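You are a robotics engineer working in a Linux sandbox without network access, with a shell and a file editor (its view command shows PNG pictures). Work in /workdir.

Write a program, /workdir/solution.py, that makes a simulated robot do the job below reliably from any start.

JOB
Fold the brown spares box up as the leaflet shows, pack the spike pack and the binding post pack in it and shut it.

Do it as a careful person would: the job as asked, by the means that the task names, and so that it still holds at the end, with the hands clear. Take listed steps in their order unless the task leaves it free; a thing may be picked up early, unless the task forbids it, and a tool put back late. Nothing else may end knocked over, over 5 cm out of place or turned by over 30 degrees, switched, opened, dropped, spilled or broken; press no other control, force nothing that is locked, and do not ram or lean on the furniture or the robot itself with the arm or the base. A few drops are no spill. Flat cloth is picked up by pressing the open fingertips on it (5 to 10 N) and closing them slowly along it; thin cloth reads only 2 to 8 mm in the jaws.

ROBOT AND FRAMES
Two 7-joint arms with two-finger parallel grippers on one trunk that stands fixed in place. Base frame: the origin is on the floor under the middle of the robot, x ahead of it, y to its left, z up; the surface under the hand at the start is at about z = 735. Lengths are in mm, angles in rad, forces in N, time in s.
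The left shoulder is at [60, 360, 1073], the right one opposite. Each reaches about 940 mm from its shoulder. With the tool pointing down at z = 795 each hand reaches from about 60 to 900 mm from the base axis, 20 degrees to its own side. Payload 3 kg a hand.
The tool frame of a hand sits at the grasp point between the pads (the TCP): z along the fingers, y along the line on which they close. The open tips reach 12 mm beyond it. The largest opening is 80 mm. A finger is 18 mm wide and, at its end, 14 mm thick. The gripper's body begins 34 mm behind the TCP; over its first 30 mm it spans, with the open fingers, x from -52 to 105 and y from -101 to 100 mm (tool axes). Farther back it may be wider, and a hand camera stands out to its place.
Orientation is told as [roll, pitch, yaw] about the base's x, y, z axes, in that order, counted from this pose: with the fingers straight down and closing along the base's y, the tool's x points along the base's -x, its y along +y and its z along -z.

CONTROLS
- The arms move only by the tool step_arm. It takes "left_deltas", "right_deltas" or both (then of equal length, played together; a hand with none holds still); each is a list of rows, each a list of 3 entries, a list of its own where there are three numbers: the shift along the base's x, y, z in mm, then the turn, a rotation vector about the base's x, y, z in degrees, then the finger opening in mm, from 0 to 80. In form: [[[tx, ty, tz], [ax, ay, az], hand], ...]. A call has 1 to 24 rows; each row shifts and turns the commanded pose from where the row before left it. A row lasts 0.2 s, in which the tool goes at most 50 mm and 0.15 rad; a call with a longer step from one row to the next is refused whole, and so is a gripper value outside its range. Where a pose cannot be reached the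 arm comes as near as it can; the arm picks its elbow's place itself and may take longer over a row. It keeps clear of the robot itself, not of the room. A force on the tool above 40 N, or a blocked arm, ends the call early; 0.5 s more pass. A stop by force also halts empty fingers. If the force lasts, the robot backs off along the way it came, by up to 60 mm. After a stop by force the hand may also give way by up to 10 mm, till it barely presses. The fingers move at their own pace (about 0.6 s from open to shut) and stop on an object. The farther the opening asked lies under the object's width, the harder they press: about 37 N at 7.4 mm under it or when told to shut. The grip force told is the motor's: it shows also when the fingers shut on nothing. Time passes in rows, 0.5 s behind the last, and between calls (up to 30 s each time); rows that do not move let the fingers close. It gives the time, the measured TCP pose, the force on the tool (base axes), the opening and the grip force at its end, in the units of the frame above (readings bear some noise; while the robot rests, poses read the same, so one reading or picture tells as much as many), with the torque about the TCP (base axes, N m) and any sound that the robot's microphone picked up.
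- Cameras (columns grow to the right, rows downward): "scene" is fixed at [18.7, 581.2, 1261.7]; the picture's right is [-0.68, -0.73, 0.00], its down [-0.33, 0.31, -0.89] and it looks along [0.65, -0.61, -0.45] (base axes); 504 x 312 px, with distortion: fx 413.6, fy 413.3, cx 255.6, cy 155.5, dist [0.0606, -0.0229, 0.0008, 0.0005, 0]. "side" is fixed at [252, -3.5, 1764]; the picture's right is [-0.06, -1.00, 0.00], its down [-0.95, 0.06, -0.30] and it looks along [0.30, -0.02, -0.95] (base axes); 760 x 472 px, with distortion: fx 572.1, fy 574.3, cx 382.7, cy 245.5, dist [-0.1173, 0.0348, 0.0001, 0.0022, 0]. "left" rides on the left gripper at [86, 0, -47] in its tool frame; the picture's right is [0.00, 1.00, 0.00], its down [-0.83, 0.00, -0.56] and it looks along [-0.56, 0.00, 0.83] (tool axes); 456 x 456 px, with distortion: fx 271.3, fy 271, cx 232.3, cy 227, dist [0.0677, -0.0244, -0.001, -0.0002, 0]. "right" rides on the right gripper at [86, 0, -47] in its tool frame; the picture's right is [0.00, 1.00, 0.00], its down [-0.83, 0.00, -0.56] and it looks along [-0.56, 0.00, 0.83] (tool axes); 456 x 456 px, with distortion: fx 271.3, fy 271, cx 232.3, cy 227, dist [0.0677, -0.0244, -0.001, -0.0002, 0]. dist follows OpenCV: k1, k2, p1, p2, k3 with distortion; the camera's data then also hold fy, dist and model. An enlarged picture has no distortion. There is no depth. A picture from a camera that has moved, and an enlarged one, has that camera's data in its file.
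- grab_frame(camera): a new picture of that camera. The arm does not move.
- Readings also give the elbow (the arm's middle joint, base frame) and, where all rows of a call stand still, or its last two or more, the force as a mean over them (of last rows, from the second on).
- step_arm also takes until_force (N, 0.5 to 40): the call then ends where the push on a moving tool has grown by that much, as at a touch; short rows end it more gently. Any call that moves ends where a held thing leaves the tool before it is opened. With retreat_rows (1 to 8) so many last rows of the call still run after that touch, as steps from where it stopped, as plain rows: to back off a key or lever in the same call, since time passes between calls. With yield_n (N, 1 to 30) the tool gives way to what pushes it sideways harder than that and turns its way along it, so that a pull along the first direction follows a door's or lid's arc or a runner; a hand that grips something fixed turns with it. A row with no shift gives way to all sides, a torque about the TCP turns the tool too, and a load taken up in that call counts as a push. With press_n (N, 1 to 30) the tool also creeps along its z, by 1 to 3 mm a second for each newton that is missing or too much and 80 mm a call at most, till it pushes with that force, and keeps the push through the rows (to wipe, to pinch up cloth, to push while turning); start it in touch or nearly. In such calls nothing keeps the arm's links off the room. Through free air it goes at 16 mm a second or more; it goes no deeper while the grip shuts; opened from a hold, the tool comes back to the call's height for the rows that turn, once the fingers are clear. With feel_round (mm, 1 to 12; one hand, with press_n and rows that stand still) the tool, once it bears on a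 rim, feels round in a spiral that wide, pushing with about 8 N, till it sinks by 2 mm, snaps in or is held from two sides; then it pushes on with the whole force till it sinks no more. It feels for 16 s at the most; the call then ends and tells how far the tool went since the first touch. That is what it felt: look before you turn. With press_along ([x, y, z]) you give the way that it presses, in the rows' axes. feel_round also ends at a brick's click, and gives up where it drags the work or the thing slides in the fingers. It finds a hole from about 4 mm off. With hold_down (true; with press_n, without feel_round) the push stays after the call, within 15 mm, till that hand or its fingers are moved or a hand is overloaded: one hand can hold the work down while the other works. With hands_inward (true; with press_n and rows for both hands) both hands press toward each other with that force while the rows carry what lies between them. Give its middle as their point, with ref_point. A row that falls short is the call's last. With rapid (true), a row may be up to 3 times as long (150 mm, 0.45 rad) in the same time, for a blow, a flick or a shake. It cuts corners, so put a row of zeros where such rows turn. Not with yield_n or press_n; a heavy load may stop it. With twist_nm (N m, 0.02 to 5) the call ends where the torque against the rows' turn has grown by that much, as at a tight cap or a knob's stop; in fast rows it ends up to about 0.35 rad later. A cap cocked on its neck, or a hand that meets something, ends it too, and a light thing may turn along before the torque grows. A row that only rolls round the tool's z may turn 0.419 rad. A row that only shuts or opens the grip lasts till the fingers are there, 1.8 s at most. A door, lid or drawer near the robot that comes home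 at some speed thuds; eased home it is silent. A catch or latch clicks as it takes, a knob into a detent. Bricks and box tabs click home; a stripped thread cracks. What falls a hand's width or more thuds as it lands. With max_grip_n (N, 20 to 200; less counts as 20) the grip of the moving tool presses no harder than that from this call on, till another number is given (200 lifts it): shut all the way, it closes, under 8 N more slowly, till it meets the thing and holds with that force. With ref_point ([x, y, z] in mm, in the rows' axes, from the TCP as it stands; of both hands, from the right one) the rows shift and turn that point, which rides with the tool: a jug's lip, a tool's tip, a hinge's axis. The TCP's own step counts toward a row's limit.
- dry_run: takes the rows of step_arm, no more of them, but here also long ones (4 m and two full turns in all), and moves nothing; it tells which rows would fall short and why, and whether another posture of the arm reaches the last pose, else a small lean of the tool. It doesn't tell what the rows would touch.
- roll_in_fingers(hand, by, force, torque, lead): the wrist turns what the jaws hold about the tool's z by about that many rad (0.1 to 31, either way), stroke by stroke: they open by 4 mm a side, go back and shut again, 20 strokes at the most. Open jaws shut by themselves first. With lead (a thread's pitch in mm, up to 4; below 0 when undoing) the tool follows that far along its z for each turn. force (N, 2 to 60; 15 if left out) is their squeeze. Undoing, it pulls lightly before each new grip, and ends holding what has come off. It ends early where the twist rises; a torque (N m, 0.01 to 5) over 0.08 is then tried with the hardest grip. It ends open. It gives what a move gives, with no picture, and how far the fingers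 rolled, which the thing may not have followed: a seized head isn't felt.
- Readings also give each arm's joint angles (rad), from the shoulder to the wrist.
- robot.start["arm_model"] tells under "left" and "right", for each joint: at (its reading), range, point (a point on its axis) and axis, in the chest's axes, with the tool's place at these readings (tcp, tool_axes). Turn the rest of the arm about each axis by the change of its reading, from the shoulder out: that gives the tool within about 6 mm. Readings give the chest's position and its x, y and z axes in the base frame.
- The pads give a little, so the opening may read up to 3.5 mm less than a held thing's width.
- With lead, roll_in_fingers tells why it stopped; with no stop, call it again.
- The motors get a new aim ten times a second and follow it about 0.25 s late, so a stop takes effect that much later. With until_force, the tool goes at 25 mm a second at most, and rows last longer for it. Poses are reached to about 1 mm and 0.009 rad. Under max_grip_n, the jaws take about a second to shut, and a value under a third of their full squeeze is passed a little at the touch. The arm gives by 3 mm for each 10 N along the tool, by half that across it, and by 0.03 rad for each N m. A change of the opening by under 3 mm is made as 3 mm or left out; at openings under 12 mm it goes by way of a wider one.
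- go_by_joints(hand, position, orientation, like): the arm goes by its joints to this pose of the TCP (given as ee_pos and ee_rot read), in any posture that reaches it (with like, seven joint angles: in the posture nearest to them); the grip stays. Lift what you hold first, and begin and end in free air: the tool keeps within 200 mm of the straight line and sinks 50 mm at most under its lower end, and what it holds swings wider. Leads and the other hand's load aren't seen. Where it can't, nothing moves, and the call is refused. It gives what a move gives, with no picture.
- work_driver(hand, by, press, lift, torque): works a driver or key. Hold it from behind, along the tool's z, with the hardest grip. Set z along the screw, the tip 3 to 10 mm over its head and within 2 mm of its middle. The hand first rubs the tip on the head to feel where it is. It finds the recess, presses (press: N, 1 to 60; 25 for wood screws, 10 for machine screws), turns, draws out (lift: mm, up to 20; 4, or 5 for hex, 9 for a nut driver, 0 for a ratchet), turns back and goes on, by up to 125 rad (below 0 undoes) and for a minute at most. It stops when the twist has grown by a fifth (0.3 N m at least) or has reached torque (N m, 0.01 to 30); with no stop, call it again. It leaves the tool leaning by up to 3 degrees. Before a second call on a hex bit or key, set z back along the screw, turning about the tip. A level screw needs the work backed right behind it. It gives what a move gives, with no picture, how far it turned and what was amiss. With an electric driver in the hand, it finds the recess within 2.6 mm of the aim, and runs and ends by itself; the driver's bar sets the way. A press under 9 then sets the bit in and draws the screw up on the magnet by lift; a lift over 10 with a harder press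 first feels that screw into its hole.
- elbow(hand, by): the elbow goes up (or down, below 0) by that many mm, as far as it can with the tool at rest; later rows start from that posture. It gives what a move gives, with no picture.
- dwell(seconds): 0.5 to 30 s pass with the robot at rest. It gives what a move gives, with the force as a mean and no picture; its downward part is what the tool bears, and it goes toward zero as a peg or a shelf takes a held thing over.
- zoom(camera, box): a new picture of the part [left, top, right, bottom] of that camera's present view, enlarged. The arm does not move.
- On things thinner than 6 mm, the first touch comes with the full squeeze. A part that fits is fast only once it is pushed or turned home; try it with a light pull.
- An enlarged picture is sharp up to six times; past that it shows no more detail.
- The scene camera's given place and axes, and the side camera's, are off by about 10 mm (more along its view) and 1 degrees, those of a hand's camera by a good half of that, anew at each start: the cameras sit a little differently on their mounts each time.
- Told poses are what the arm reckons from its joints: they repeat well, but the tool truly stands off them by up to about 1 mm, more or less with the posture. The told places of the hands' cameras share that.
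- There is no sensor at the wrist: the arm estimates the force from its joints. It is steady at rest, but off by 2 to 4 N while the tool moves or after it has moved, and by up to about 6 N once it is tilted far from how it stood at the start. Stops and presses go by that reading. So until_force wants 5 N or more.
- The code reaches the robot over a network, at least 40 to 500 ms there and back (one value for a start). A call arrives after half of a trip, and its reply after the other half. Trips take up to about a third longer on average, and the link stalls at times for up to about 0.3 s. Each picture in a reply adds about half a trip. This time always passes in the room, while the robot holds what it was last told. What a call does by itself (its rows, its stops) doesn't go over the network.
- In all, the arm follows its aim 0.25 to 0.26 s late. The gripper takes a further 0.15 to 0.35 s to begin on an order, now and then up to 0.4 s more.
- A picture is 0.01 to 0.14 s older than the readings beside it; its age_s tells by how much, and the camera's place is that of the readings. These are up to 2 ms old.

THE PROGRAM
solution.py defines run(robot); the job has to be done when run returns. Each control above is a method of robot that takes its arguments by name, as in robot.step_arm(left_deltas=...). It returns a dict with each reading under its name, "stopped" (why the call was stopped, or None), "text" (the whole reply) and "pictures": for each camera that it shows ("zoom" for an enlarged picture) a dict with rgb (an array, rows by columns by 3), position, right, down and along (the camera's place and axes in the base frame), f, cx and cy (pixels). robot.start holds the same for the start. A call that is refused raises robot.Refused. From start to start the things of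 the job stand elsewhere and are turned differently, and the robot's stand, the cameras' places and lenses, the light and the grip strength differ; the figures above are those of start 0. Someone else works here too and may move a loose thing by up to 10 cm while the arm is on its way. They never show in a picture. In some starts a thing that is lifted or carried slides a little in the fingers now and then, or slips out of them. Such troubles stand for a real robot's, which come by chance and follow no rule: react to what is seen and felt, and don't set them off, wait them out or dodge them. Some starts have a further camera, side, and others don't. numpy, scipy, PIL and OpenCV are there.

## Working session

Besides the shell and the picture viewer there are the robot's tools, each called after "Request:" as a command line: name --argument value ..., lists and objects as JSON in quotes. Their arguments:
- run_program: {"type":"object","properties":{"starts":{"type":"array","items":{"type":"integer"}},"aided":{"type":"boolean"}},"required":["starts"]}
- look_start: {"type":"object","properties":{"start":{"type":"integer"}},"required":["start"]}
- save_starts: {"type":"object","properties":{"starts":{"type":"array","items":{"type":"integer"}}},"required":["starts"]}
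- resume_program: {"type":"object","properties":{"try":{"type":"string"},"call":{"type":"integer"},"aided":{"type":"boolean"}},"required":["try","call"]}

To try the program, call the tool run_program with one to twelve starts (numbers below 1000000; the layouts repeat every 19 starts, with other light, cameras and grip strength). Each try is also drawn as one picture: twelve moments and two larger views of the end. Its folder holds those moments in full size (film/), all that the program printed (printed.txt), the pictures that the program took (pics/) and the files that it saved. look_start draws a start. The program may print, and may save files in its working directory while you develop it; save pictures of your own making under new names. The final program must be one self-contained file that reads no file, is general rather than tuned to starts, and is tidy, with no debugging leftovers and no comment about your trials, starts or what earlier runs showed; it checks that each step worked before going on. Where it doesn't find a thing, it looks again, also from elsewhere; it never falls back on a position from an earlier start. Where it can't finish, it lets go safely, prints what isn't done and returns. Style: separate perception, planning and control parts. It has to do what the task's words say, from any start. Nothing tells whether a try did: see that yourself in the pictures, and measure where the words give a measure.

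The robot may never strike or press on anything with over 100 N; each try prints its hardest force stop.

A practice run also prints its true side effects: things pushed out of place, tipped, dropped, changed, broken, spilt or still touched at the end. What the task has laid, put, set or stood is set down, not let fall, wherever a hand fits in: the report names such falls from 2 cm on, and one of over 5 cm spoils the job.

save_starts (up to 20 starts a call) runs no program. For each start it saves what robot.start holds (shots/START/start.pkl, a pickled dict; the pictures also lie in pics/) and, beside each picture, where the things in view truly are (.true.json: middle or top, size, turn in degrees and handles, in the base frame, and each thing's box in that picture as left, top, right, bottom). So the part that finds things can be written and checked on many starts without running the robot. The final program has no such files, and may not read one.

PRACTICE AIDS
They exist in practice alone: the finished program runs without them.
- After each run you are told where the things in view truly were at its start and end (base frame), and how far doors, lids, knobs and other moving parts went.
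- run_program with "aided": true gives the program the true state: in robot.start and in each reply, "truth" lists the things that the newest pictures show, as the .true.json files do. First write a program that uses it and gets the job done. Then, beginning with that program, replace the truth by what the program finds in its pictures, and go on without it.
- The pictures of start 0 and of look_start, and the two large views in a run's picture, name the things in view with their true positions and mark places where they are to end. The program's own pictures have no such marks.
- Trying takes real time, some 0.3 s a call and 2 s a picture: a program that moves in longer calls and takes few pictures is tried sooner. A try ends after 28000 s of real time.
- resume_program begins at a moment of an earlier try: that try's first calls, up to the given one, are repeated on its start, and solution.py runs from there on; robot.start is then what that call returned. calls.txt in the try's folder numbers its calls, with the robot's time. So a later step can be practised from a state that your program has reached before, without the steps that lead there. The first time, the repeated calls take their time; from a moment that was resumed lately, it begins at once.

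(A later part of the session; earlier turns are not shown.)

Request:
run_program --starts '[270,271,290,269,308,309,313,304,310,312]' --aided true

```text
start 270: the program ran to its end; ended at 909 s after 462 calls; force stops 0; side effects: none; picture: runs/088_start270/film.png
truly, at the start (base frame, mm): brown spares box middle [514.0, -275.0, 736.0], turned 151.0 degrees; spike pack middle [533.0, 135.0, 746.0], turned -153.0 degrees; brown spares box inside top [513.0, -277.0, 738.0], turned 151.0 degrees; binding post pack middle [560.0, 38.0, 746.0], turned 142.0 degrees; brown spares box back wall middle [459.0, -374.0, 736.0], turned to -0.0 degrees (shut 90.0, open 0.0); brown spares box right back ear middle [357.0, -317.0, 736.0], turned to 0.0 degrees (shut 90.0, open 0.0); brown spares box lid middle [408.0, -467.0, 736.0], turned to 0.0 degrees (shut 90.0, open 0.0); brown spares box right lid wing middle [313.0, -419.0, 736.0], turned to 0.0 degrees (shut 90.0, open 0.0); brown spares box right side middle [411.0, -219.0, 736.0], turned to 0.0 degrees (shut 90.0, open 0.0); brown spares box left back ear middle [562.0, -430.0, 736.0], turned to 0.0 degrees (shut 90.0, open 0.0); brown spares box left lid wing middle [500.0, -522.0, 736.0], turned to 0.0 degrees (shut 90.0, open 0.0); brown spares box lid flap middle [358.0, -557.0, 736.0], turned to 0.0 degrees (shut 90.0, open 0.0); brown spares box left side middle [616.0, -332.0, 736.0], turned to 0.0 degrees (shut 90.0, open 0.0); brown spares box right front ear middle [466.0, -120.0, 736.0], turned to -0.0 degrees (shut 90.0, open 0.0); brown spares box front wall middle [568.0, -177.0, 736.0], turned to -0.0 degrees (shut 90.0, open 0.0); brown spares box wall top middle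 [582.0, -152.0, 736.0], turned to -0.0 degrees (shut 90.0, open 0.0)
truly, at the end (base frame, mm): brown spares box middle [512.0, -127.0, 736.0], turned 179.0 degrees; spike pack middle [544.0, -109.0, 749.0], turned 90.0 degrees; brown spares box inside top [512.0, -129.0, 738.0], turned 179.0 degrees; binding post pack middle [481.0, -158.0, 749.0], turned 89.0 degrees; brown spares box right front ear middle [450.0, -43.0, 762.0], turned to 89.6 degrees (shut 90.0, open 0.0); brown spares box wall top middle [512.0, -43.0, 788.0], turned to 87.9 degrees (shut 90.0, open 0.0); brown spares box right side middle [420.0, -126.0, 762.0], turned to 90.2 degrees (shut 90.0, open 0.0); brown spares box right lid wing middle [426.0, -131.0, 765.0], turned to 95.1 degrees (shut 90.0, open 0.0); brown spares box front wall middle [512.0, -40.0, 762.0], turned to 89.4 degrees (shut 90.0, open 0.0); brown spares box inner wall middle [512.0, -47.0, 763.0], turned to 91.3 degrees (shut 90.0, open 0.0); brown spares box lid flap middle [512.0, -52.0, 761.0], turned to 85.4 degrees (shut 90.0, open 0.0); brown spares box lid middle [511.0, -134.0, 785.0], turned to 94.4 degrees (shut 90.0, open 0.0); brown spares box left front ear middle [575.0, -44.0, 762.0], turned to 89.6 degrees (shut 90.0, open 0.0); brown spares box right back ear middle [448.0, -210.0, 762.0], turned to 89.5 degrees (shut 90.0, open 0.0); brown spares box back wall middle [511.0, -215.0, 762.0], turned to 87.7 degrees (shut 90.0, open 0.0); brown spares box left lid wing middle [597.0, -132.0, 765.0], turned to 95.5 degrees (shut 90.0, open 0.0)
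truly, parts that move: brown spares box back wall turns from 90 (shut) to 0 (open) degrees: -0 at the start, -0.8 to 91.3 on the way, 87.7 at the end; brown spares box right back ear turns from 90 (shut) to 0 (open) degrees: 0 at the start, -69.6 to 148 on the way, 89.5 at the end; brown spares box lid turns from 90 (shut) to 0 (open) degrees: 0 at the start, -1.1 to 94.4 on the way, 94.4 at the end; brown spares box right lid wing turns from 90 (shut) to 0 (open) degrees: 0 at the start, 0 to 164.8 on the way, 95.1 at the end; brown spares box right side turns from 90 (shut) to 0 (open) degrees: 0 at the start, 0 to 159.7 on the way, 90.2 at the end; brown spares box left back ear turns from 90 (shut) to 0 (open) degrees: 0 at the start, -50 to 149.5 on the way, 89.5 at the end; brown spares box left lid wing turns from 90 (shut) to 0 (open) degrees: 0 at the start, 0 to 163.9 on the way, 95.5 at the end; brown spares box lid flap turns from 90 (shut) to 0 (open) degrees: 0 at the start, 0 to 106.5 on the way, 85.4 at the end
locking the front wall: the box is not where and how it was expected
locking the front wall: the box is not where and how it was expected
shutting the lid: the box is not where and how it was expected
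DONE 907.2

start 271: the program ran to its end; ended at 869 s after 406 calls; force stops 0; side effects: none; picture: runs/088_start271/film.png
truly, at the start (base frame, mm): brown spares box middle [476.0, -204.0, 736.0], turned -170.0 degrees; spike pack middle [511.0, 76.0, 746.0], turned 121.0 degrees; brown spares box inside top [476.0, -205.0, 738.0], turned -170.0 degrees; binding post pack middle [389.0, 77.0, 746.0], turned 69.0 degrees; cherry diffuser block middle [605.0, 395.0, 775.0], turned -86.0 degrees; brown spares box left back ear middle [611.0, -293.0, 736.0], turned to 0.0 degrees (shut 90.0, open 0.0); brown spares box left lid wing middle [621.0, -403.0, 736.0], turned to 0.0 degrees (shut 90.0, open 0.0); leaflet middle [823.0, -444.0, 868.0], turned -91.0 degrees; oak diffuser block middle [480.0, 395.0, 760.0], turned -85.0 degrees; brown spares box back wall middle [496.0, -314.0, 736.0], turned to -0.0 degrees (shut 90.0, open 0.0); brown spares box left side middle [591.0, -183.0, 736.0], turned to 0.0 degrees (shut 90.0, open 0.0); brown spares box lid middle [515.0, -419.0, 736.0], turned to 0.0 degrees (shut 90.0, open 0.0); leaflet middle [811.0, 0.0, 868.0], turned 90.0 degrees; walnut diffuser block middle [605.0, 475.0, 765.0], turned -89.0 degrees; oak diffuser block middle [480.0, 475.0, 780.0], turned -90.0 degrees; brown spares box lid flap middle [534.0, -520.0, 736.0], turned to 0.0 degrees (shut 90.0, open 0.0)
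truly, at the end (base frame, mm): brown spares box middle [505.0, -119.0, 736.0], turned 179.0 degrees; spike pack middle [537.0, -100.0, 749.0], turned 88.0 degrees; brown spares box inside top [505.0, -121.0, 738.0], turned 179.0 degrees; binding post pack middle [474.0, -150.0, 749.0], turned 89.0 degrees; brown spares box right front ear middle [445.0, -35.0, 762.0], turned to 89.6 degrees (shut 90.0, open 0.0); brown spares box wall top middle [507.0, -36.0, 788.0], turned to 87.6 degrees (shut 90.0, open 0.0); brown spares box right side middle [414.0, -117.0, 762.0], turned to 89.8 degrees (shut 90.0, open 0.0); brown spares box right lid wing middle [417.0, -122.0, 764.0], turned to 88.0 degrees (shut 90.0, open 0.0); brown spares box front wall middle [507.0, -33.0, 762.0], turned to 89.4 degrees (shut 90.0, open 0.0); brown spares box inner wall middle [507.0, -40.0, 763.0], turned to 91.6 degrees (shut 90.0, open 0.0); brown spares box lid flap middle [507.0, -44.0, 760.0], turned to 85.1 degrees (shut 90.0, open 0.0); brown spares box lid middle [505.0, -127.0, 784.0], turned to 94.6 degrees (shut 90.0, open 0.0); brown spares box left front ear middle [569.0, -37.0, 762.0], turned to 89.6 degrees (shut 90.0, open 0.0); brown spares box right back ear middle [440.0, -202.0, 762.0], turned to 89.5 degrees (shut 90.0, open 0.0); brown spares box back wall middle [503.0, -207.0, 762.0], turned to 87.7 degrees (shut 90.0, open 0.0); brown spares box left lid wing middle [591.0, -126.0, 764.0], turned to 91.8 degrees (shut 90.0, open 0.0)
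truly, parts that move: brown spares box left back ear turns from 90 (shut) to 0 (open) degrees: 0 at the start, -66 to 150.2 on the way, 89.5 at the end; brown spares box left lid wing turns from 90 (shut) to 0 (open) degrees: 0 at the start, 0 to 161.6 on the way, 91.8 at the end; brown spares box back wall turns from 90 (shut) to 0 (open) degrees: -0 at the start, -0.8 to 91.2 on the way, 87.7 at the end; brown spares box left side turns from 90 (shut) to 0 (open) degrees: 0 at the start, 0 to 158.9 on the way, 90 at the end; brown spares box lid turns from 90 (shut) to 0 (open) degrees: 0 at the start, -1.5 to 94.6 on the way, 94.6 at the end; brown spares box lid flap turns from 90 (shut) to 0 (open) degrees: 0 at the start, 0 to 113.1 on the way, 85.1 at the end; brown spares box right side turns from 90 (shut) to 0 (open) degrees: 0 at the start, 0 to 160.3 on the way, 89.8 at the end; brown spares box right back ear turns from 90 (shut) to 0 (open) degrees: 0 at the start, -71.8 to 150.4 on the way, 89.5 at the end
locking the front wall: the arm does not get there
DONE 865.4

start 290: the program ran to its end; ended at 1023 s after 407 calls; force stops 0; side effects: none; picture: runs/088_start290/film.png
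truly, at the start (base frame, mm): brown spares box middle [476.0, -203.0, 736.0], turned -170.0 degrees; spike pack middle [511.0, 77.0, 746.0], turned 121.0 degrees; brown spares box inside top [476.0, -205.0, 738.0], turned -170.0 degrees; binding post pack middle [389.0, 77.0, 746.0], turned 69.0 degrees; brown spares box back wall middle [496.0, -314.0, 736.0], turned to -0.0 degrees (shut 90.0, open 0.0); brown spares box left back ear middle [611.0, -292.0, 736.0], turned to 0.0 degrees (shut 90.0, open 0.0); brown spares box left side middle [591.0, -182.0, 736.0], turned to 0.0 degrees (shut 90.0, open 0.0); brown spares box lid middle [515.0, -419.0, 736.0], turned to 0.0 degrees (shut 90.0, open 0.0); brown spares box left lid wing middle [621.0, -403.0, 736.0], turned to 0.0 degrees (shut 90.0, open 0.0); brown spares box right back ear middle [381.0, -334.0, 736.0], turned to 0.0 degrees (shut 90.0, open 0.0); brown spares box right side middle [361.0, -225.0, 736.0], turned to 0.0 degrees (shut 90.0, open 0.0); brown spares box right lid wing middle [411.0, -442.0, 736.0], turned to 0.0 degrees (shut 90.0, open 0.0); cherry diffuser block middle [605.0, 395.0, 775.0], turned -86.0 degrees; brown spares box front wall middle [456.0, -93.0, 736.0], turned to -0.0 degrees (shut 90.0, open 0.0); brown spares box left front ear middle [571.0, -72.0, 736.0], turned to -0.0 degrees (shut 90.0, open 0.0); brown spares box lid flap middle [534.0, -520.0, 736.0], turned to 0.0 degrees (shut 90.0, open 0.0)
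truly, at the end (base frame, mm): brown spares box middle [507.0, -125.0, 736.0], turned 179.0 degrees; spike pack middle [539.0, -106.0, 749.0], turned 89.0 degrees; brown spares box inside top [507.0, -126.0, 738.0], turned 179.0 degrees; binding post pack middle [476.0, -155.0, 749.0], turned 89.0 degrees; brown spares box right front ear middle [446.0, -40.0, 762.0], turned to 89.6 degrees (shut 90.0, open 0.0); brown spares box wall top middle [508.0, -41.0, 788.0], turned to 87.3 degrees (shut 90.0, open 0.0); brown spares box right side middle [415.0, -123.0, 762.0], turned to 90.0 degrees (shut 90.0, open 0.0); brown spares box right lid wing middle [422.0, -128.0, 765.0], turned to 97.2 degrees (shut 90.0, open 0.0); brown spares box front wall middle [508.0, -38.0, 762.0], turned to 89.4 degrees (shut 90.0, open 0.0); brown spares box inner wall middle [508.0, -45.0, 763.0], turned to 91.9 degrees (shut 90.0, open 0.0); brown spares box lid flap middle [508.0, -50.0, 760.0], turned to 85.4 degrees (shut 90.0, open 0.0); brown spares box lid middle [507.0, -132.0, 785.0], turned to 94.4 degrees (shut 90.0, open 0.0); brown spares box left front ear middle [570.0, -42.0, 762.0], turned to 89.6 degrees (shut 90.0, open 0.0); brown spares box right back ear middle [442.0, -207.0, 762.0], turned to 89.5 degrees (shut 90.0, open 0.0); brown spares box back wall middle [505.0, -212.0, 762.0], turned to 87.7 degrees (shut 90.0, open 0.0); brown spares box left lid wing middle [594.0, -131.0, 765.0], turned to 88.6 degrees (shut 90.0, open 0.0)
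truly, parts that move: brown spares box back wall turns from 90 (shut) to 0 (open) degrees: -0 at the start, -0.9 to 91.3 on the way, 87.7 at the end; brown spares box left back ear turns from 90 (shut) to 0 (open) degrees: 0 at the start, -47.3 to 148.9 on the way, 89.5 at the end; brown spares box left side turns from 90 (shut) to 0 (open) degrees: 0 at the start, 0 to 153.3 on the way, 89.8 at the end; brown spares box lid turns from 90 (shut) to 0 (open) degrees: 0 at the start, -1.1 to 94.4 on the way, 94.4 at the end; brown spares box left lid wing turns from 90 (shut) to 0 (open) degrees: 0 at the start, 0 to 159.8 on the way, 88.6 at the end; brown spares box right back ear turns from 90 (shut) to 0 (open) degrees: 0 at the start, -72.4 to 148.2 on the way, 89.5 at the end; brown spares box right side turns from 90 (shut) to 0 (open) degrees: 0 at the start, 0 to 160.5 on the way, 90 at the end; brown spares box right lid wing turns from 90 (shut) to 0 (open) degrees: 0 at the start, 0 to 166.2 on the way, 97.2 at the end
locking the front wall: the arm does not get there
DONE 1018.1

start 269: the program ran to its end; ended at 868 s after 385 calls; force stops 1, the hardest at 40 N; side effects: none; picture: runs/088_start269/film.png
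truly, at the start (base frame, mm): brown spares box middle [588.0, -169.0, 736.0], turned -178.0 degrees; spike pack middle [704.0, 99.0, 746.0], turned -17.0 degrees; brown spares box inside top [588.0, -170.0, 738.0], turned -178.0 degrees; binding post pack middle [493.0, 144.0, 746.0], turned 16.0 degrees; cherry diffuser block middle [655.0, 445.0, 775.0], turned -86.0 degrees; oak diffuser block middle [530.0, 445.0, 760.0], turned -85.0 degrees; brown spares box right back ear middle [476.0, -285.0, 736.0], turned to 0.0 degrees (shut 90.0, open 0.0); brown spares box right side middle [471.0, -173.0, 736.0], turned to 0.0 degrees (shut 90.0, open 0.0); brown spares box inner wall middle [582.0, 1.0, 736.0], turned to -0.0 degrees (shut 90.0, open 0.0); brown spares box back wall middle [593.0, -281.0, 736.0], turned to -0.0 degrees (shut 90.0, open 0.0); brown spares box right lid wing middle [490.0, -395.0, 736.0], turned to 0.0 degrees (shut 90.0, open 0.0); brown spares box wall top middle [583.0, -28.0, 736.0], turned to -0.0 degrees (shut 90.0, open 0.0); leaflet middle [861.0, 50.0, 868.0], turned 90.0 degrees; oak diffuser block middle [530.0, 525.0, 780.0], turned -90.0 degrees; walnut diffuser block middle [655.0, 525.0, 765.0], turned -89.0 degrees; brown spares box right front ear middle [467.0, -61.0, 736.0], turned to -0.0 degrees (shut 90.0, open 0.0)
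truly, at the end (base frame, mm): brown spares box middle [542.0, -83.0, 736.0], turned 177.0 degrees; spike pack middle [575.0, -65.0, 749.0], turned -93.0 degrees; brown spares box inside top [542.0, -84.0, 738.0], turned 177.0 degrees; binding post pack middle [509.0, -114.0, 749.0], turned -93.0 degrees; brown spares box right front ear middle [485.0, 4.0, 762.0], turned to 89.6 degrees (shut 90.0, open 0.0); brown spares box wall top middle [547.0, 1.0, 788.0], turned to 87.8 degrees (shut 90.0, open 0.0); brown spares box right side middle [451.0, -78.0, 762.0], turned to 90.0 degrees (shut 90.0, open 0.0); brown spares box right lid wing middle [456.0, -82.0, 764.0], turned to 92.0 degrees (shut 90.0, open 0.0); brown spares box front wall middle [547.0, 4.0, 762.0], turned to 89.4 degrees (shut 90.0, open 0.0); brown spares box inner wall middle [546.0, -3.0, 763.0], turned to 91.4 degrees (shut 90.0, open 0.0); brown spares box lid flap middle [546.0, -8.0, 760.0], turned to 85.1 degrees (shut 90.0, open 0.0); brown spares box lid middle [542.0, -90.0, 784.0], turned to 94.6 degrees (shut 90.0, open 0.0); brown spares box left front ear middle [609.0, -3.0, 762.0], turned to 89.6 degrees (shut 90.0, open 0.0); brown spares box right back ear middle [475.0, -163.0, 762.0], turned to 89.5 degrees (shut 90.0, open 0.0); brown spares box back wall middle [537.0, -170.0, 762.0], turned to 87.7 degrees (shut 90.0, open 0.0); brown spares box left lid wing middle [628.0, -92.0, 764.0], turned to 92.0 degrees (shut 90.0, open 0.0)
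truly, parts that move: brown spares box right back ear turns from 90 (shut) to 0 (open) degrees: 0 at the start, -70 to 148.8 on the way, 89.5 at the end; brown spares box right side turns from 90 (shut) to 0 (open) degrees: 0 at the start, 0 to 159.8 on the way, 90 at the end; brown spares box inner wall turns from 90 (shut) to 0 (open) degrees: -0 at the start, -0.8 to 110.5 on the way, 91.4 at the end; brown spares box back wall turns from 90 (shut) to 0 (open) degrees: -0 at the start, -0.6 to 91.2 on the way, 87.7 at the end; brown spares box right lid wing turns from 90 (shut) to 0 (open) degrees: 0 at the start, 0 to 163.3 on the way, 92 at the end; brown spares box wall top turns from 90 (shut) to 0 (open) degrees: -0 at the start, -0.3 to 98.5 on the way, 87.8 at the end; brown spares box right front ear turns from 90 (shut) to 0 (open) degrees: -0 at the start, -69.6 to 144 on the way, 89.6 at the end; brown spares box front wall turns from 90 (shut) to 0 (open) degrees: -0 at the start, -0.1 to 90.6 on the way, 89.4 at the end
shutting the lid: stopped in row 15 (left hand): the force on the tool passed its limit at 40 N (the readings are from after the stop); the commanded pose is now the measured one
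DONE 864.8

start 308: the program ran to its end; ended at 882 s after 395 calls; force stops 0; side effects: none; picture: runs/088_start308/film.png
truly, at the start (base frame, mm): brown spares box middle [514.0, -276.0, 736.0], turned 151.0 degrees; spike pack middle [533.0, 135.0, 746.0], turned -153.0 degrees; brown spares box inside top [513.0, -277.0, 738.0], turned 151.0 degrees; binding post pack middle [560.0, 37.0, 746.0], turned 142.0 degrees; brown spares box right back ear middle [357.0, -317.0, 736.0], turned to 0.0 degrees (shut 90.0, open 0.0); brown spares box back wall middle [459.0, -374.0, 736.0], turned to -0.0 degrees (shut 90.0, open 0.0); brown spares box right side middle [411.0, -219.0, 736.0], turned to 0.0 degrees (shut 90.0, open 0.0); brown spares box right front ear middle [466.0, -121.0, 736.0], turned to -0.0 degrees (shut 90.0, open 0.0); brown spares box right lid wing middle [312.0, -419.0, 736.0], turned to 0.0 degrees (shut 90.0, open 0.0); brown spares box lid middle [408.0, -468.0, 736.0], turned to 0.0 degrees (shut 90.0, open 0.0); brown spares box inner wall middle [596.0, -127.0, 736.0], turned to -0.0 degrees (shut 90.0, open 0.0); brown spares box left back ear middle [562.0, -430.0, 736.0], turned to 0.0 degrees (shut 90.0, open 0.0); brown spares box wall top middle [582.0, -152.0, 736.0], turned to -0.0 degrees (shut 90.0, open 0.0); brown spares box left side middle [616.0, -332.0, 736.0], turned to 0.0 degrees (shut 90.0, open 0.0); brown spares box front wall middle [568.0, -177.0, 736.0], turned to -0.0 degrees (shut 90.0, open 0.0); oak diffuser block middle [480.0, 345.0, 760.0], turned -85.0 degrees
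truly, at the end (base frame, mm): brown spares box middle [510.0, -128.0, 736.0], turned 179.0 degrees; spike pack middle [543.0, -108.0, 749.0], turned 89.0 degrees; brown spares box inside top [510.0, -130.0, 738.0], turned 179.0 degrees; binding post pack middle [480.0, -158.0, 749.0], turned 89.0 degrees; brown spares box right front ear middle [449.0, -44.0, 762.0], turned to 89.6 degrees (shut 90.0, open 0.0); brown spares box wall top middle [511.0, -44.0, 788.0], turned to 87.6 degrees (shut 90.0, open 0.0); brown spares box right side middle [418.0, -127.0, 762.0], turned to 90.4 degrees (shut 90.0, open 0.0); brown spares box right lid wing middle [423.0, -131.0, 765.0], turned to 90.3 degrees (shut 90.0, open 0.0); brown spares box front wall middle [511.0, -41.0, 762.0], turned to 89.4 degrees (shut 90.0, open 0.0); brown spares box inner wall middle [511.0, -48.0, 763.0], turned to 91.6 degrees (shut 90.0, open 0.0); brown spares box lid flap middle [511.0, -53.0, 761.0], turned to 85.3 degrees (shut 90.0, open 0.0); brown spares box lid middle [509.0, -135.0, 785.0], turned to 94.4 degrees (shut 90.0, open 0.0); brown spares box left front ear middle [573.0, -45.0, 762.0], turned to 89.6 degrees (shut 90.0, open 0.0); brown spares box right back ear middle [446.0, -211.0, 762.0], turned to 89.5 degrees (shut 90.0, open 0.0); brown spares box back wall middle [508.0, -216.0, 762.0], turned to 87.7 degrees (shut 90.0, open 0.0); brown spares box left lid wing middle [595.0, -134.0, 765.0], turned to 93.6 degrees (shut 90.0, open 0.0)
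truly, parts that move: brown spares box right back ear turns from 90 (shut) to 0 (open) degrees: 0 at the start, -71.5 to 148.6 on the way, 89.5 at the end; brown spares box back wall turns from 90 (shut) to 0 (open) degrees: -0 at the start, -0.8 to 91.2 on the way, 87.7 at the end; brown spares box right side turns from 90 (shut) to 0 (open) degrees: 0 at the start, 0 to 160.2 on the way, 90.4 at the end; brown spares box right front ear turns from 90 (shut) to 0 (open) degrees: -0 at the start, -71.1 to 143.6 on the way, 89.6 at the end; brown spares box right lid wing turns from 90 (shut) to 0 (open) degrees: 0 at the start, 0 to 163.6 on the way, 90.3 at the end; brown spares box lid turns from 90 (shut) to 0 (open) degrees: 0 at the start, -1.1 to 94.4 on the way, 94.4 at the end; brown spares box inner wall turns from 90 (shut) to 0 (open) degrees: -0 at the start, -0.3 to 109.1 on the way, 91.6 at the end; brown spares box left back ear turns from 90 (shut) to 0 (open) degrees: 0 at the start, -63.1 to 149 on the way, 89.5 at the end
DONE 878.8

start 309: the program ran to its end; ended at 943 s after 434 calls; force stops 0; side effects: none; picture: runs/088_start309/film.png
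truly, at the start (base frame, mm): brown spares box middle [476.0, -204.0, 736.0], turned -170.0 degrees; spike pack middle [511.0, 76.0, 746.0], turned 121.0 degrees; brown spares box inside top [476.0, -205.0, 738.0], turned -170.0 degrees; binding post pack middle [389.0, 77.0, 746.0], turned 69.0 degrees; brown spares box right back ear middle [381.0, -335.0, 736.0], turned to 0.0 degrees (shut 90.0, open 0.0); brown spares box back wall middle [496.0, -314.0, 736.0], turned to -0.0 degrees (shut 90.0, open 0.0); brown spares box right side middle [361.0, -225.0, 736.0], turned to 0.0 degrees (shut 90.0, open 0.0); leaflet middle [811.0, 0.0, 868.0], turned 90.0 degrees; cherry diffuser block middle [605.0, 395.0, 775.0], turned -86.0 degrees; brown spares box right lid wing middle [411.0, -442.0, 736.0], turned to 0.0 degrees (shut 90.0, open 0.0); brown spares box lid middle [515.0, -419.0, 736.0], turned to 0.0 degrees (shut 90.0, open 0.0); brown spares box left back ear middle [611.0, -293.0, 736.0], turned to 0.0 degrees (shut 90.0, open 0.0); brown spares box left front ear middle [571.0, -72.0, 736.0], turned to -0.0 degrees (shut 90.0, open 0.0); oak diffuser block middle [480.0, 395.0, 760.0], turned -85.0 degrees; brown spares box left side middle [591.0, -183.0, 736.0], turned to 0.0 degrees (shut 90.0, open 0.0); brown spares box left lid wing middle [621.0, -403.0, 736.0], turned to 0.0 degrees (shut 90.0, open 0.0)
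truly, at the end (base frame, mm): brown spares box middle [509.0, -116.0, 736.0], turned 178.0 degrees; spike pack middle [541.0, -98.0, 749.0], turned 88.0 degrees; brown spares box inside top [509.0, -117.0, 738.0], turned 178.0 degrees; binding post pack middle [477.0, -146.0, 749.0], turned 89.0 degrees; brown spares box right front ear middle [448.0, -30.0, 762.0], turned to 89.6 degrees (shut 90.0, open 0.0); brown spares box wall top middle [511.0, -32.0, 788.0], turned to 85.3 degrees (shut 90.0, open 0.0); brown spares box right side middle [417.0, -113.0, 762.0], turned to 89.4 degrees (shut 90.0, open 0.0); brown spares box right lid wing middle [424.0, -115.0, 766.0], turned to 97.7 degrees (shut 90.0, open 0.0); brown spares box front wall middle [511.0, -29.0, 762.0], turned to 89.5 degrees (shut 90.0, open 0.0); brown spares box inner wall middle [511.0, -36.0, 763.0], turned to 93.9 degrees (shut 90.0, open 0.0); brown spares box lid flap middle [511.0, -39.0, 762.0], turned to 88.7 degrees (shut 90.0, open 0.0); brown spares box lid middle [508.0, -121.0, 785.0], turned to 91.5 degrees (shut 90.0, open 0.0); brown spares box left front ear middle [573.0, -34.0, 762.0], turned to 89.6 degrees (shut 90.0, open 0.0); brown spares box right back ear middle [443.0, -197.0, 762.0], turned to 89.6 degrees (shut 90.0, open 0.0); brown spares box back wall middle [506.0, -202.0, 762.0], turned to 90.0 degrees (shut 90.0, open 0.0); brown spares box left lid wing middle [596.0, -120.0, 765.0], turned to 89.7 degrees (shut 90.0, open 0.0)
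truly, parts that move: brown spares box right back ear turns from 90 (shut) to 0 (open) degrees: 0 at the start, -72.2 to 164.6 on the way, 89.6 at the end; brown spares box back wall turns from 90 (shut) to 0 (open) degrees: -0 at the start, -0.8 to 91.3 on the way, 90 at the end; brown spares box right side turns from 90 (shut) to 0 (open) degrees: 0 at the start, 0 to 160.5 on the way, 89.4 at the end; brown spares box right lid wing turns from 90 (shut) to 0 (open) degrees: 0 at the start, 0 to 167.2 on the way, 97.7 at the end; brown spares box lid turns from 90 (shut) to 0 (open) degrees: 0 at the start, -1.2 to 91.5 on the way, 91.5 at the end; brown spares box left back ear turns from 90 (shut) to 0 (open) degrees: 0 at the start, -55.1 to 149.7 on the way, 89.6 at the end; brown spares box left front ear turns from 90 (shut) to 0 (open) degrees: -0 at the start, -54.8 to 143.7 on the way, 89.6 at the end; brown spares box left side turns from 90 (shut) to 0 (open) degrees: 0 at the start, 0 to 155.6 on the way, 89.7 at the end
locking the front wall: the arm does not get there
DONE 940.9

start 313: the program ran to its end; ended at 1040 s after 449 calls; force stops 0; side effects: none; picture: runs/088_start313/film.png
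truly, at the start (base frame, mm): brown spares box middle [496.0, -193.0, 736.0], turned -169.0 degrees; spike pack middle [636.0, 62.0, 746.0], turned -97.0 degrees; brown spares box inside top [496.0, -195.0, 738.0], turned -169.0 degrees; binding post pack middle [552.0, 176.0, 746.0], turned 32.0 degrees; brown spares box right back ear middle [401.0, -325.0, 736.0], turned to 0.0 degrees (shut 90.0, open 0.0); brown spares box back wall middle [516.0, -304.0, 736.0], turned to -0.0 degrees (shut 90.0, open 0.0); brown spares box right side middle [380.0, -215.0, 736.0], turned to 0.0 degrees (shut 90.0, open 0.0); brown spares box inner wall middle [464.0, -27.0, 736.0], turned to -0.0 degrees (shut 90.0, open 0.0); brown spares box right lid wing middle [431.0, -432.0, 736.0], turned to 0.0 degrees (shut 90.0, open 0.0); brown spares box lid middle [536.0, -409.0, 736.0], turned to 0.0 degrees (shut 90.0, open 0.0); brown spares box wall top middle [470.0, -54.0, 736.0], turned to -0.0 degrees (shut 90.0, open 0.0); brown spares box left front ear middle [590.0, -61.0, 736.0], turned to -0.0 degrees (shut 90.0, open 0.0); brown spares box left back ear middle [631.0, -282.0, 736.0], turned to 0.0 degrees (shut 90.0, open 0.0); brown spares box front wall middle [475.0, -83.0, 736.0], turned to -0.0 degrees (shut 90.0, open 0.0); brown spares box left side middle [611.0, -172.0, 736.0], turned to 0.0 degrees (shut 90.0, open 0.0); brown spares box right front ear middle [360.0, -104.0, 736.0], turned to -0.0 degrees (shut 90.0, open 0.0)
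truly, at the end (base frame, mm): brown spares box middle [544.0, -101.0, 736.0], turned 179.0 degrees; spike pack middle [575.0, -81.0, 749.0], turned -91.0 degrees; brown spares box inside top [544.0, -103.0, 738.0], turned 179.0 degrees; binding post pack middle [513.0, -132.0, 749.0], turned -91.0 degrees; brown spares box right front ear middle [483.0, -17.0, 762.0], turned to 89.6 degrees (shut 90.0, open 0.0); brown spares box wall top middle [545.0, -17.0, 788.0], turned to 86.4 degrees (shut 90.0, open 0.0); brown spares box right side middle [452.0, -100.0, 762.0], turned to 89.9 degrees (shut 90.0, open 0.0); brown spares box right lid wing middle [459.0, -104.0, 765.0], turned to 96.9 degrees (shut 90.0, open 0.0); brown spares box front wall middle [545.0, -14.0, 762.0], turned to 89.4 degrees (shut 90.0, open 0.0); brown spares box inner wall middle [545.0, -21.0, 763.0], turned to 92.8 degrees (shut 90.0, open 0.0); brown spares box lid flap middle [545.0, -26.0, 761.0], turned to 85.4 degrees (shut 90.0, open 0.0); brown spares box lid middle [544.0, -108.0, 785.0], turned to 94.3 degrees (shut 90.0, open 0.0); brown spares box left front ear middle [607.0, -18.0, 762.0], turned to 89.6 degrees (shut 90.0, open 0.0); brown spares box right back ear middle [480.0, -183.0, 762.0], turned to 89.5 degrees (shut 90.0, open 0.0); brown spares box back wall middle [543.0, -188.0, 762.0], turned to 87.7 degrees (shut 90.0, open 0.0); brown spares box left lid wing middle [629.0, -106.0, 765.0], turned to 93.8 degrees (shut 90.0, open 0.0)
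truly, parts that move: brown spares box right back ear turns from 90 (shut) to 0 (open) degrees: 0 at the start, -72.9 to 148.2 on the way, 89.5 at the end; brown spares box back wall turns from 90 (shut) to 0 (open) degrees: -0 at the start, -0.9 to 91.2 on the way, 87.7 at the end; brown spares box right side turns from 90 (shut) to 0 (open) degrees: 0 at the start, 0 to 160.7 on the way, 89.9 at the end; brown spares box inner wall turns from 90 (shut) to 0 (open) degrees: -0 at the start, -1.6 to 111 on the way, 92.8 at the end; brown spares box right lid wing turns from 90 (shut) to 0 (open) degrees: 0 at the start, 0 to 167.2 on the way, 96.9 at the end; brown spares box lid turns from 90 (shut) to 0 (open) degrees: 0 at the start, -1.2 to 94.3 on the way, 94.3 at the end; brown spares box wall top turns from 90 (shut) to 0 (open) degrees: -0 at the start, -0.4 to 98 on the way, 86.4 at the end; brown spares box left front ear turns from 90 (shut) to 0 (open) degrees: -0 at the start, -46.3 to 147.3 on the way, 89.6 at the end
packing the spike pack: the spike pack is not in the fingers
DONE 1036.2

start 304: the program ran to its end; ended at 815 s after 408 calls; force stops 0; side effects: none; picture: runs/088_start304/film.png
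truly, at the start (base frame, mm): brown spares box middle [650.0, -81.0, 736.0], turned 177.0 degrees; spike pack middle [758.0, 241.0, 746.0], turned 121.0 degrees; brown spares box inside top [650.0, -83.0, 738.0], turned 177.0 degrees; binding post pack middle [526.0, 225.0, 746.0], turned 145.0 degrees; brown spares box back wall middle [643.0, -193.0, 736.0], turned to -0.0 degrees (shut 90.0, open 0.0); brown spares box lid middle [637.0, -300.0, 736.0], turned to 0.0 degrees (shut 90.0, open 0.0); brown spares box left back ear middle [760.0, -200.0, 736.0], turned to 0.0 degrees (shut 90.0, open 0.0); brown spares box right back ear middle [526.0, -186.0, 736.0], turned to 0.0 degrees (shut 90.0, open 0.0); brown spares box left lid wing middle [743.0, -310.0, 736.0], turned to 0.0 degrees (shut 90.0, open 0.0); brown spares box right lid wing middle [530.0, -297.0, 736.0], turned to 0.0 degrees (shut 90.0, open 0.0); brown spares box left side middle [767.0, -88.0, 736.0], turned to 0.0 degrees (shut 90.0, open 0.0); brown spares box right side middle [533.0, -74.0, 736.0], turned to 0.0 degrees (shut 90.0, open 0.0); leaflet middle [885.0, -306.0, 868.0], turned -94.0 degrees; brown spares box lid flap middle [630.0, -402.0, 736.0], turned to 0.0 degrees (shut 90.0, open 0.0); brown spares box front wall middle [656.0, 31.0, 736.0], turned to -0.0 degrees (shut 90.0, open 0.0); brown spares box left front ear middle [773.0, 24.0, 736.0], turned to -0.0 degrees (shut 90.0, open 0.0)
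truly, at the end (base frame, mm): brown spares box middle [595.0, -49.0, 736.0], turned 179.0 degrees; spike pack middle [628.0, -31.0, 749.0], turned 89.0 degrees; brown spares box inside top [595.0, -51.0, 738.0], turned 179.0 degrees; binding post pack middle [565.0, -80.0, 749.0], turned 89.0 degrees; brown spares box right front ear middle [535.0, 35.0, 762.0], turned to 89.6 degrees (shut 90.0, open 0.0); brown spares box wall top middle [597.0, 34.0, 788.0], turned to 86.7 degrees (shut 90.0, open 0.0); brown spares box right side middle [504.0, -47.0, 762.0], turned to 90.1 degrees (shut 90.0, open 0.0); brown spares box right lid wing middle [511.0, -52.0, 764.0], turned to 98.0 degrees (shut 90.0, open 0.0); brown spares box front wall middle [597.0, 38.0, 762.0], turned to 89.4 degrees (shut 90.0, open 0.0); brown spares box inner wall middle [597.0, 30.0, 763.0], turned to 92.5 degrees (shut 90.0, open 0.0); brown spares box lid flap middle [597.0, 26.0, 760.0], turned to 85.1 degrees (shut 90.0, open 0.0); brown spares box lid middle [595.0, -56.0, 784.0], turned to 94.6 degrees (shut 90.0, open 0.0); brown spares box left front ear middle [659.0, 33.0, 762.0], turned to 89.6 degrees (shut 90.0, open 0.0); brown spares box back wall middle [594.0, -137.0, 762.0], turned to 87.7 degrees (shut 90.0, open 0.0); brown spares box left lid wing middle [683.0, -56.0, 764.0], turned to 89.0 degrees (shut 90.0, open 0.0); brown spares box left side middle [687.0, -51.0, 762.0], turned to 89.9 degrees (shut 90.0, open 0.0)
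truly, parts that move: brown spares box back wall turns from 90 (shut) to 0 (open) degrees: -0 at the start, -0.7 to 91.3 on the way, 87.7 at the end; brown spares box lid turns from 90 (shut) to 0 (open) degrees: 0 at the start, -1.2 to 94.6 on the way, 94.6 at the end; brown spares box left back ear turns from 90 (shut) to 0 (open) degrees: 0 at the start, -39.7 to 150 on the way, 89.5 at the end; brown spares box right back ear turns from 90 (shut) to 0 (open) degrees: 0 at the start, -68.8 to 150.3 on the way, 89.5 at the end; brown spares box left lid wing turns from 90 (shut) to 0 (open) degrees: 0 at the start, 0 to 160.2 on the way, 89 at the end; brown spares box right lid wing turns from 90 (shut) to 0 (open) degrees: 0 at the start, 0 to 172 on the way, 98 at the end; brown spares box left side turns from 90 (shut) to 0 (open) degrees: 0 at the start, 0 to 151.2 on the way, 89.9 at the end; brown spares box right side turns from 90 (shut) to 0 (open) degrees: 0 at the start, 0 to 159.4 on the way, 90.1 at the end
packing the binding post pack: the binding post pack is not in the fingers
DONE 812.5

start 310: the program ran to its end; ended at 860 s after 393 calls; force stops 0; side effects: none; picture: runs/088_start310/film.png
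truly, at the start (base frame, mm): brown spares box middle [590.0, -136.0, 736.0], turned 179.0 degrees; spike pack middle [610.0, 122.0, 746.0], turned -73.0 degrees; brown spares box inside top [590.0, -137.0, 738.0], turned 179.0 degrees; binding post pack middle [762.0, 206.0, 746.0], turned 168.0 degrees; brown spares box right side middle [472.0, -134.0, 736.0], turned to -0.0 degrees (shut 90.0, open 0.0); brown spares box right back ear middle [471.0, -246.0, 736.0], turned to 0.0 degrees (shut 90.0, open 0.0); brown spares box back wall middle [588.0, -248.0, 736.0], turned to -0.0 degrees (shut 90.0, open 0.0); brown spares box right front ear middle [474.0, -21.0, 736.0], turned to -0.0 degrees (shut 90.0, open 0.0); brown spares box right lid wing middle [479.0, -356.0, 736.0], turned to 0.0 degrees (shut 90.0, open 0.0); brown spares box inner wall middle [592.0, 34.0, 736.0], turned to -0.0 degrees (shut 90.0, open 0.0); brown spares box front wall middle [591.0, -23.0, 736.0], turned to -0.0 degrees (shut 90.0, open 0.0); brown spares box wall top middle [592.0, 6.0, 736.0], turned to -0.0 degrees (shut 90.0, open 0.0); brown spares box lid middle [586.0, -355.0, 736.0], turned to 0.0 degrees (shut 90.0, open 0.0); brown spares box left side middle [707.0, -137.0, 736.0], turned to 0.0 degrees (shut 90.0, open 0.0); brown spares box left back ear middle [705.0, -249.0, 736.0], turned to 0.0 degrees (shut 90.0, open 0.0); brown spares box left front ear middle [708.0, -25.0, 736.0], turned to -0.0 degrees (shut 90.0, open 0.0)
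truly, at the end (base frame, mm): brown spares box middle [586.0, -67.0, 736.0], turned 179.0 degrees; spike pack middle [617.0, -48.0, 749.0], turned -91.0 degrees; brown spares box inside top [586.0, -68.0, 738.0], turned 179.0 degrees; binding post pack middle [554.0, -97.0, 749.0], turned 89.0 degrees; brown spares box wall top middle [587.0, 17.0, 788.0], turned to 86.8 degrees (shut 90.0, open 0.0); brown spares box right side middle [495.0, -65.0, 762.0], turned to 90.2 degrees (shut 90.0, open 0.0); brown spares box right lid wing middle [501.0, -70.0, 764.0], turned to 96.9 degrees (shut 90.0, open 0.0); brown spares box front wall middle [587.0, 20.0, 762.0], turned to 89.4 degrees (shut 90.0, open 0.0); brown spares box inner wall middle [587.0, 13.0, 763.0], turned to 92.4 degrees (shut 90.0, open 0.0); brown spares box lid flap middle [587.0, 9.0, 760.0], turned to 85.1 degrees (shut 90.0, open 0.0); brown spares box lid middle [586.0, -74.0, 784.0], turned to 94.6 degrees (shut 90.0, open 0.0); brown spares box left front ear middle [650.0, 16.0, 762.0], turned to 89.6 degrees (shut 90.0, open 0.0); brown spares box right back ear middle [522.0, -149.0, 762.0], turned to 89.5 degrees (shut 90.0, open 0.0); brown spares box back wall middle [585.0, -154.0, 762.0], turned to 87.7 degrees (shut 90.0, open 0.0); brown spares box left lid wing middle [671.0, -72.0, 764.0], turned to 95.1 degrees (shut 90.0, open 0.0); brown spares box left side middle [678.0, -68.0, 762.0], turned to 89.9 degrees (shut 90.0, open 0.0)
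truly, parts that move: brown spares box right side turns from 90 (shut) to 0 (open) degrees: -0 at the start, -0.1 to 160.1 on the way, 90.2 at the end; brown spares box right back ear turns from 90 (shut) to 0 (open) degrees: 0 at the start, -71.2 to 148.4 on the way, 89.5 at the end; brown spares box back wall turns from 90 (shut) to 0 (open) degrees: -0 at the start, -0.8 to 91.2 on the way, 87.7 at the end; brown spares box right front ear turns from 90 (shut) to 0 (open) degrees: -0 at the start, -70.8 to 144.4 on the way, 89.6 at the end; brown spares box right lid wing turns from 90 (shut) to 0 (open) degrees: 0 at the start, 0 to 172 on the way, 96.9 at the end; brown spares box inner wall turns from 90 (shut) to 0 (open) degrees: -0 at the start, -1.5 to 109.4 on the way, 92.4 at the end; brown spares box front wall turns from 90 (shut) to 0 (open) degrees: -0 at the start, -0.1 to 90.6 on the way, 89.4 at the end; brown spares box wall top turns from 90 (shut) to 0 (open) degrees: -0 at the start, -0.4 to 98.4 on the way, 86.8 at the end
DONE 856.8

start 312: the program ran to its end; ended at 925 s after 447 calls; force stops 0; side effects: none; picture: runs/088_start312/film.png
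truly, at the start (base frame, mm): brown spares box middle [570.0, -54.0, 736.0], turned -169.0 degrees; spike pack middle [701.0, 182.0, 746.0], turned -140.0 degrees; brown spares box inside top [570.0, -55.0, 738.0], turned -169.0 degrees; binding post pack middle [613.0, 308.0, 746.0], turned -113.0 degrees; brown spares box left back ear middle [705.0, -142.0, 736.0], turned to 0.0 degrees (shut 90.0, open 0.0); brown spares box back wall middle [591.0, -164.0, 736.0], turned to -0.0 degrees (shut 90.0, open 0.0); brown spares box left lid wing middle [716.0, -253.0, 736.0], turned to 0.0 degrees (shut 90.0, open 0.0); brown spares box left side middle [685.0, -32.0, 736.0], turned to 0.0 degrees (shut 90.0, open 0.0); brown spares box lid middle [610.0, -269.0, 736.0], turned to 0.0 degrees (shut 90.0, open 0.0); brown spares box right back ear middle [475.0, -185.0, 736.0], turned to 0.0 degrees (shut 90.0, open 0.0); brown spares box right lid wing middle [506.0, -292.0, 736.0], turned to 0.0 degrees (shut 90.0, open 0.0); brown spares box right side middle [455.0, -75.0, 736.0], turned to 0.0 degrees (shut 90.0, open 0.0); brown spares box lid flap middle [629.0, -370.0, 736.0], turned to 0.0 degrees (shut 90.0, open 0.0); brown spares box left front ear middle [664.0, 78.0, 736.0], turned to -0.0 degrees (shut 90.0, open 0.0); brown spares box front wall middle [549.0, 57.0, 736.0], turned to -0.0 degrees (shut 90.0, open 0.0); brown spares box inner wall middle [539.0, 113.0, 736.0], turned to -0.0 degrees (shut 90.0, open 0.0)
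truly, at the end (base frame, mm): brown spares box middle [591.0, -38.0, 736.0], turned 179.0 degrees; spike pack middle [624.0, -17.0, 749.0], turned 88.0 degrees; brown spares box inside top [591.0, -39.0, 738.0], turned 179.0 degrees; binding post pack middle [560.0, -68.0, 749.0], turned -91.0 degrees; brown spares box right front ear middle [530.0, 47.0, 762.0], turned to 89.6 degrees (shut 90.0, open 0.0); brown spares box wall top middle [593.0, 46.0, 788.0], turned to 85.5 degrees (shut 90.0, open 0.0); brown spares box right side middle [499.0, -36.0, 762.0], turned to 89.7 degrees (shut 90.0, open 0.0); brown spares box right lid wing middle [506.0, -40.0, 764.0], turned to 97.5 degrees (shut 90.0, open 0.0); brown spares box front wall middle [593.0, 49.0, 762.0], turned to 89.5 degrees (shut 90.0, open 0.0); brown spares box inner wall middle [593.0, 42.0, 763.0], turned to 93.6 degrees (shut 90.0, open 0.0); brown spares box lid flap middle [593.0, 38.0, 760.0], turned to 85.2 degrees (shut 90.0, open 0.0); brown spares box lid middle [591.0, -45.0, 784.0], turned to 94.6 degrees (shut 90.0, open 0.0); brown spares box left front ear middle [655.0, 44.0, 762.0], turned to 89.6 degrees (shut 90.0, open 0.0); brown spares box back wall middle [589.0, -125.0, 762.0], turned to 87.7 degrees (shut 90.0, open 0.0); brown spares box left lid wing middle [675.0, -44.0, 764.0], turned to 98.0 degrees (shut 90.0, open 0.0); brown spares box left side middle [683.0, -40.0, 762.0], turned to 89.7 degrees (shut 90.0, open 0.0)
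truly, parts that move: brown spares box left back ear turns from 90 (shut) to 0 (open) degrees: 0 at the start, -40.3 to 150.4 on the way, 89.5 at the end; brown spares box back wall turns from 90 (shut) to 0 (open) degrees: -0 at the start, -0.6 to 91.3 on the way, 87.7 at the end; brown spares box left lid wing turns from 90 (shut) to 0 (open) degrees: 0 at the start, 0 to 172 on the way, 98 at the end; brown spares box left side turns from 90 (shut) to 0 (open) degrees: 0 at the start, 0 to 151.4 on the way, 89.7 at the end; brown spares box lid turns from 90 (shut) to 0 (open) degrees: 0 at the start, -1.2 to 94.6 on the way, 94.6 at the end; brown spares box right back ear turns from 90 (shut) to 0 (open) degrees: 0 at the start, -69.2 to 150 on the way, 89.5 at the end; brown spares box right lid wing turns from 90 (shut) to 0 (open) degrees: 0 at the start, 0 to 172 on the way, 97.5 at the end; brown spares box right side turns from 90 (shut) to 0 (open) degrees: 0 at the start, 0 to 159.5 on the way, 89.7 at the end
DONE 922.2
```

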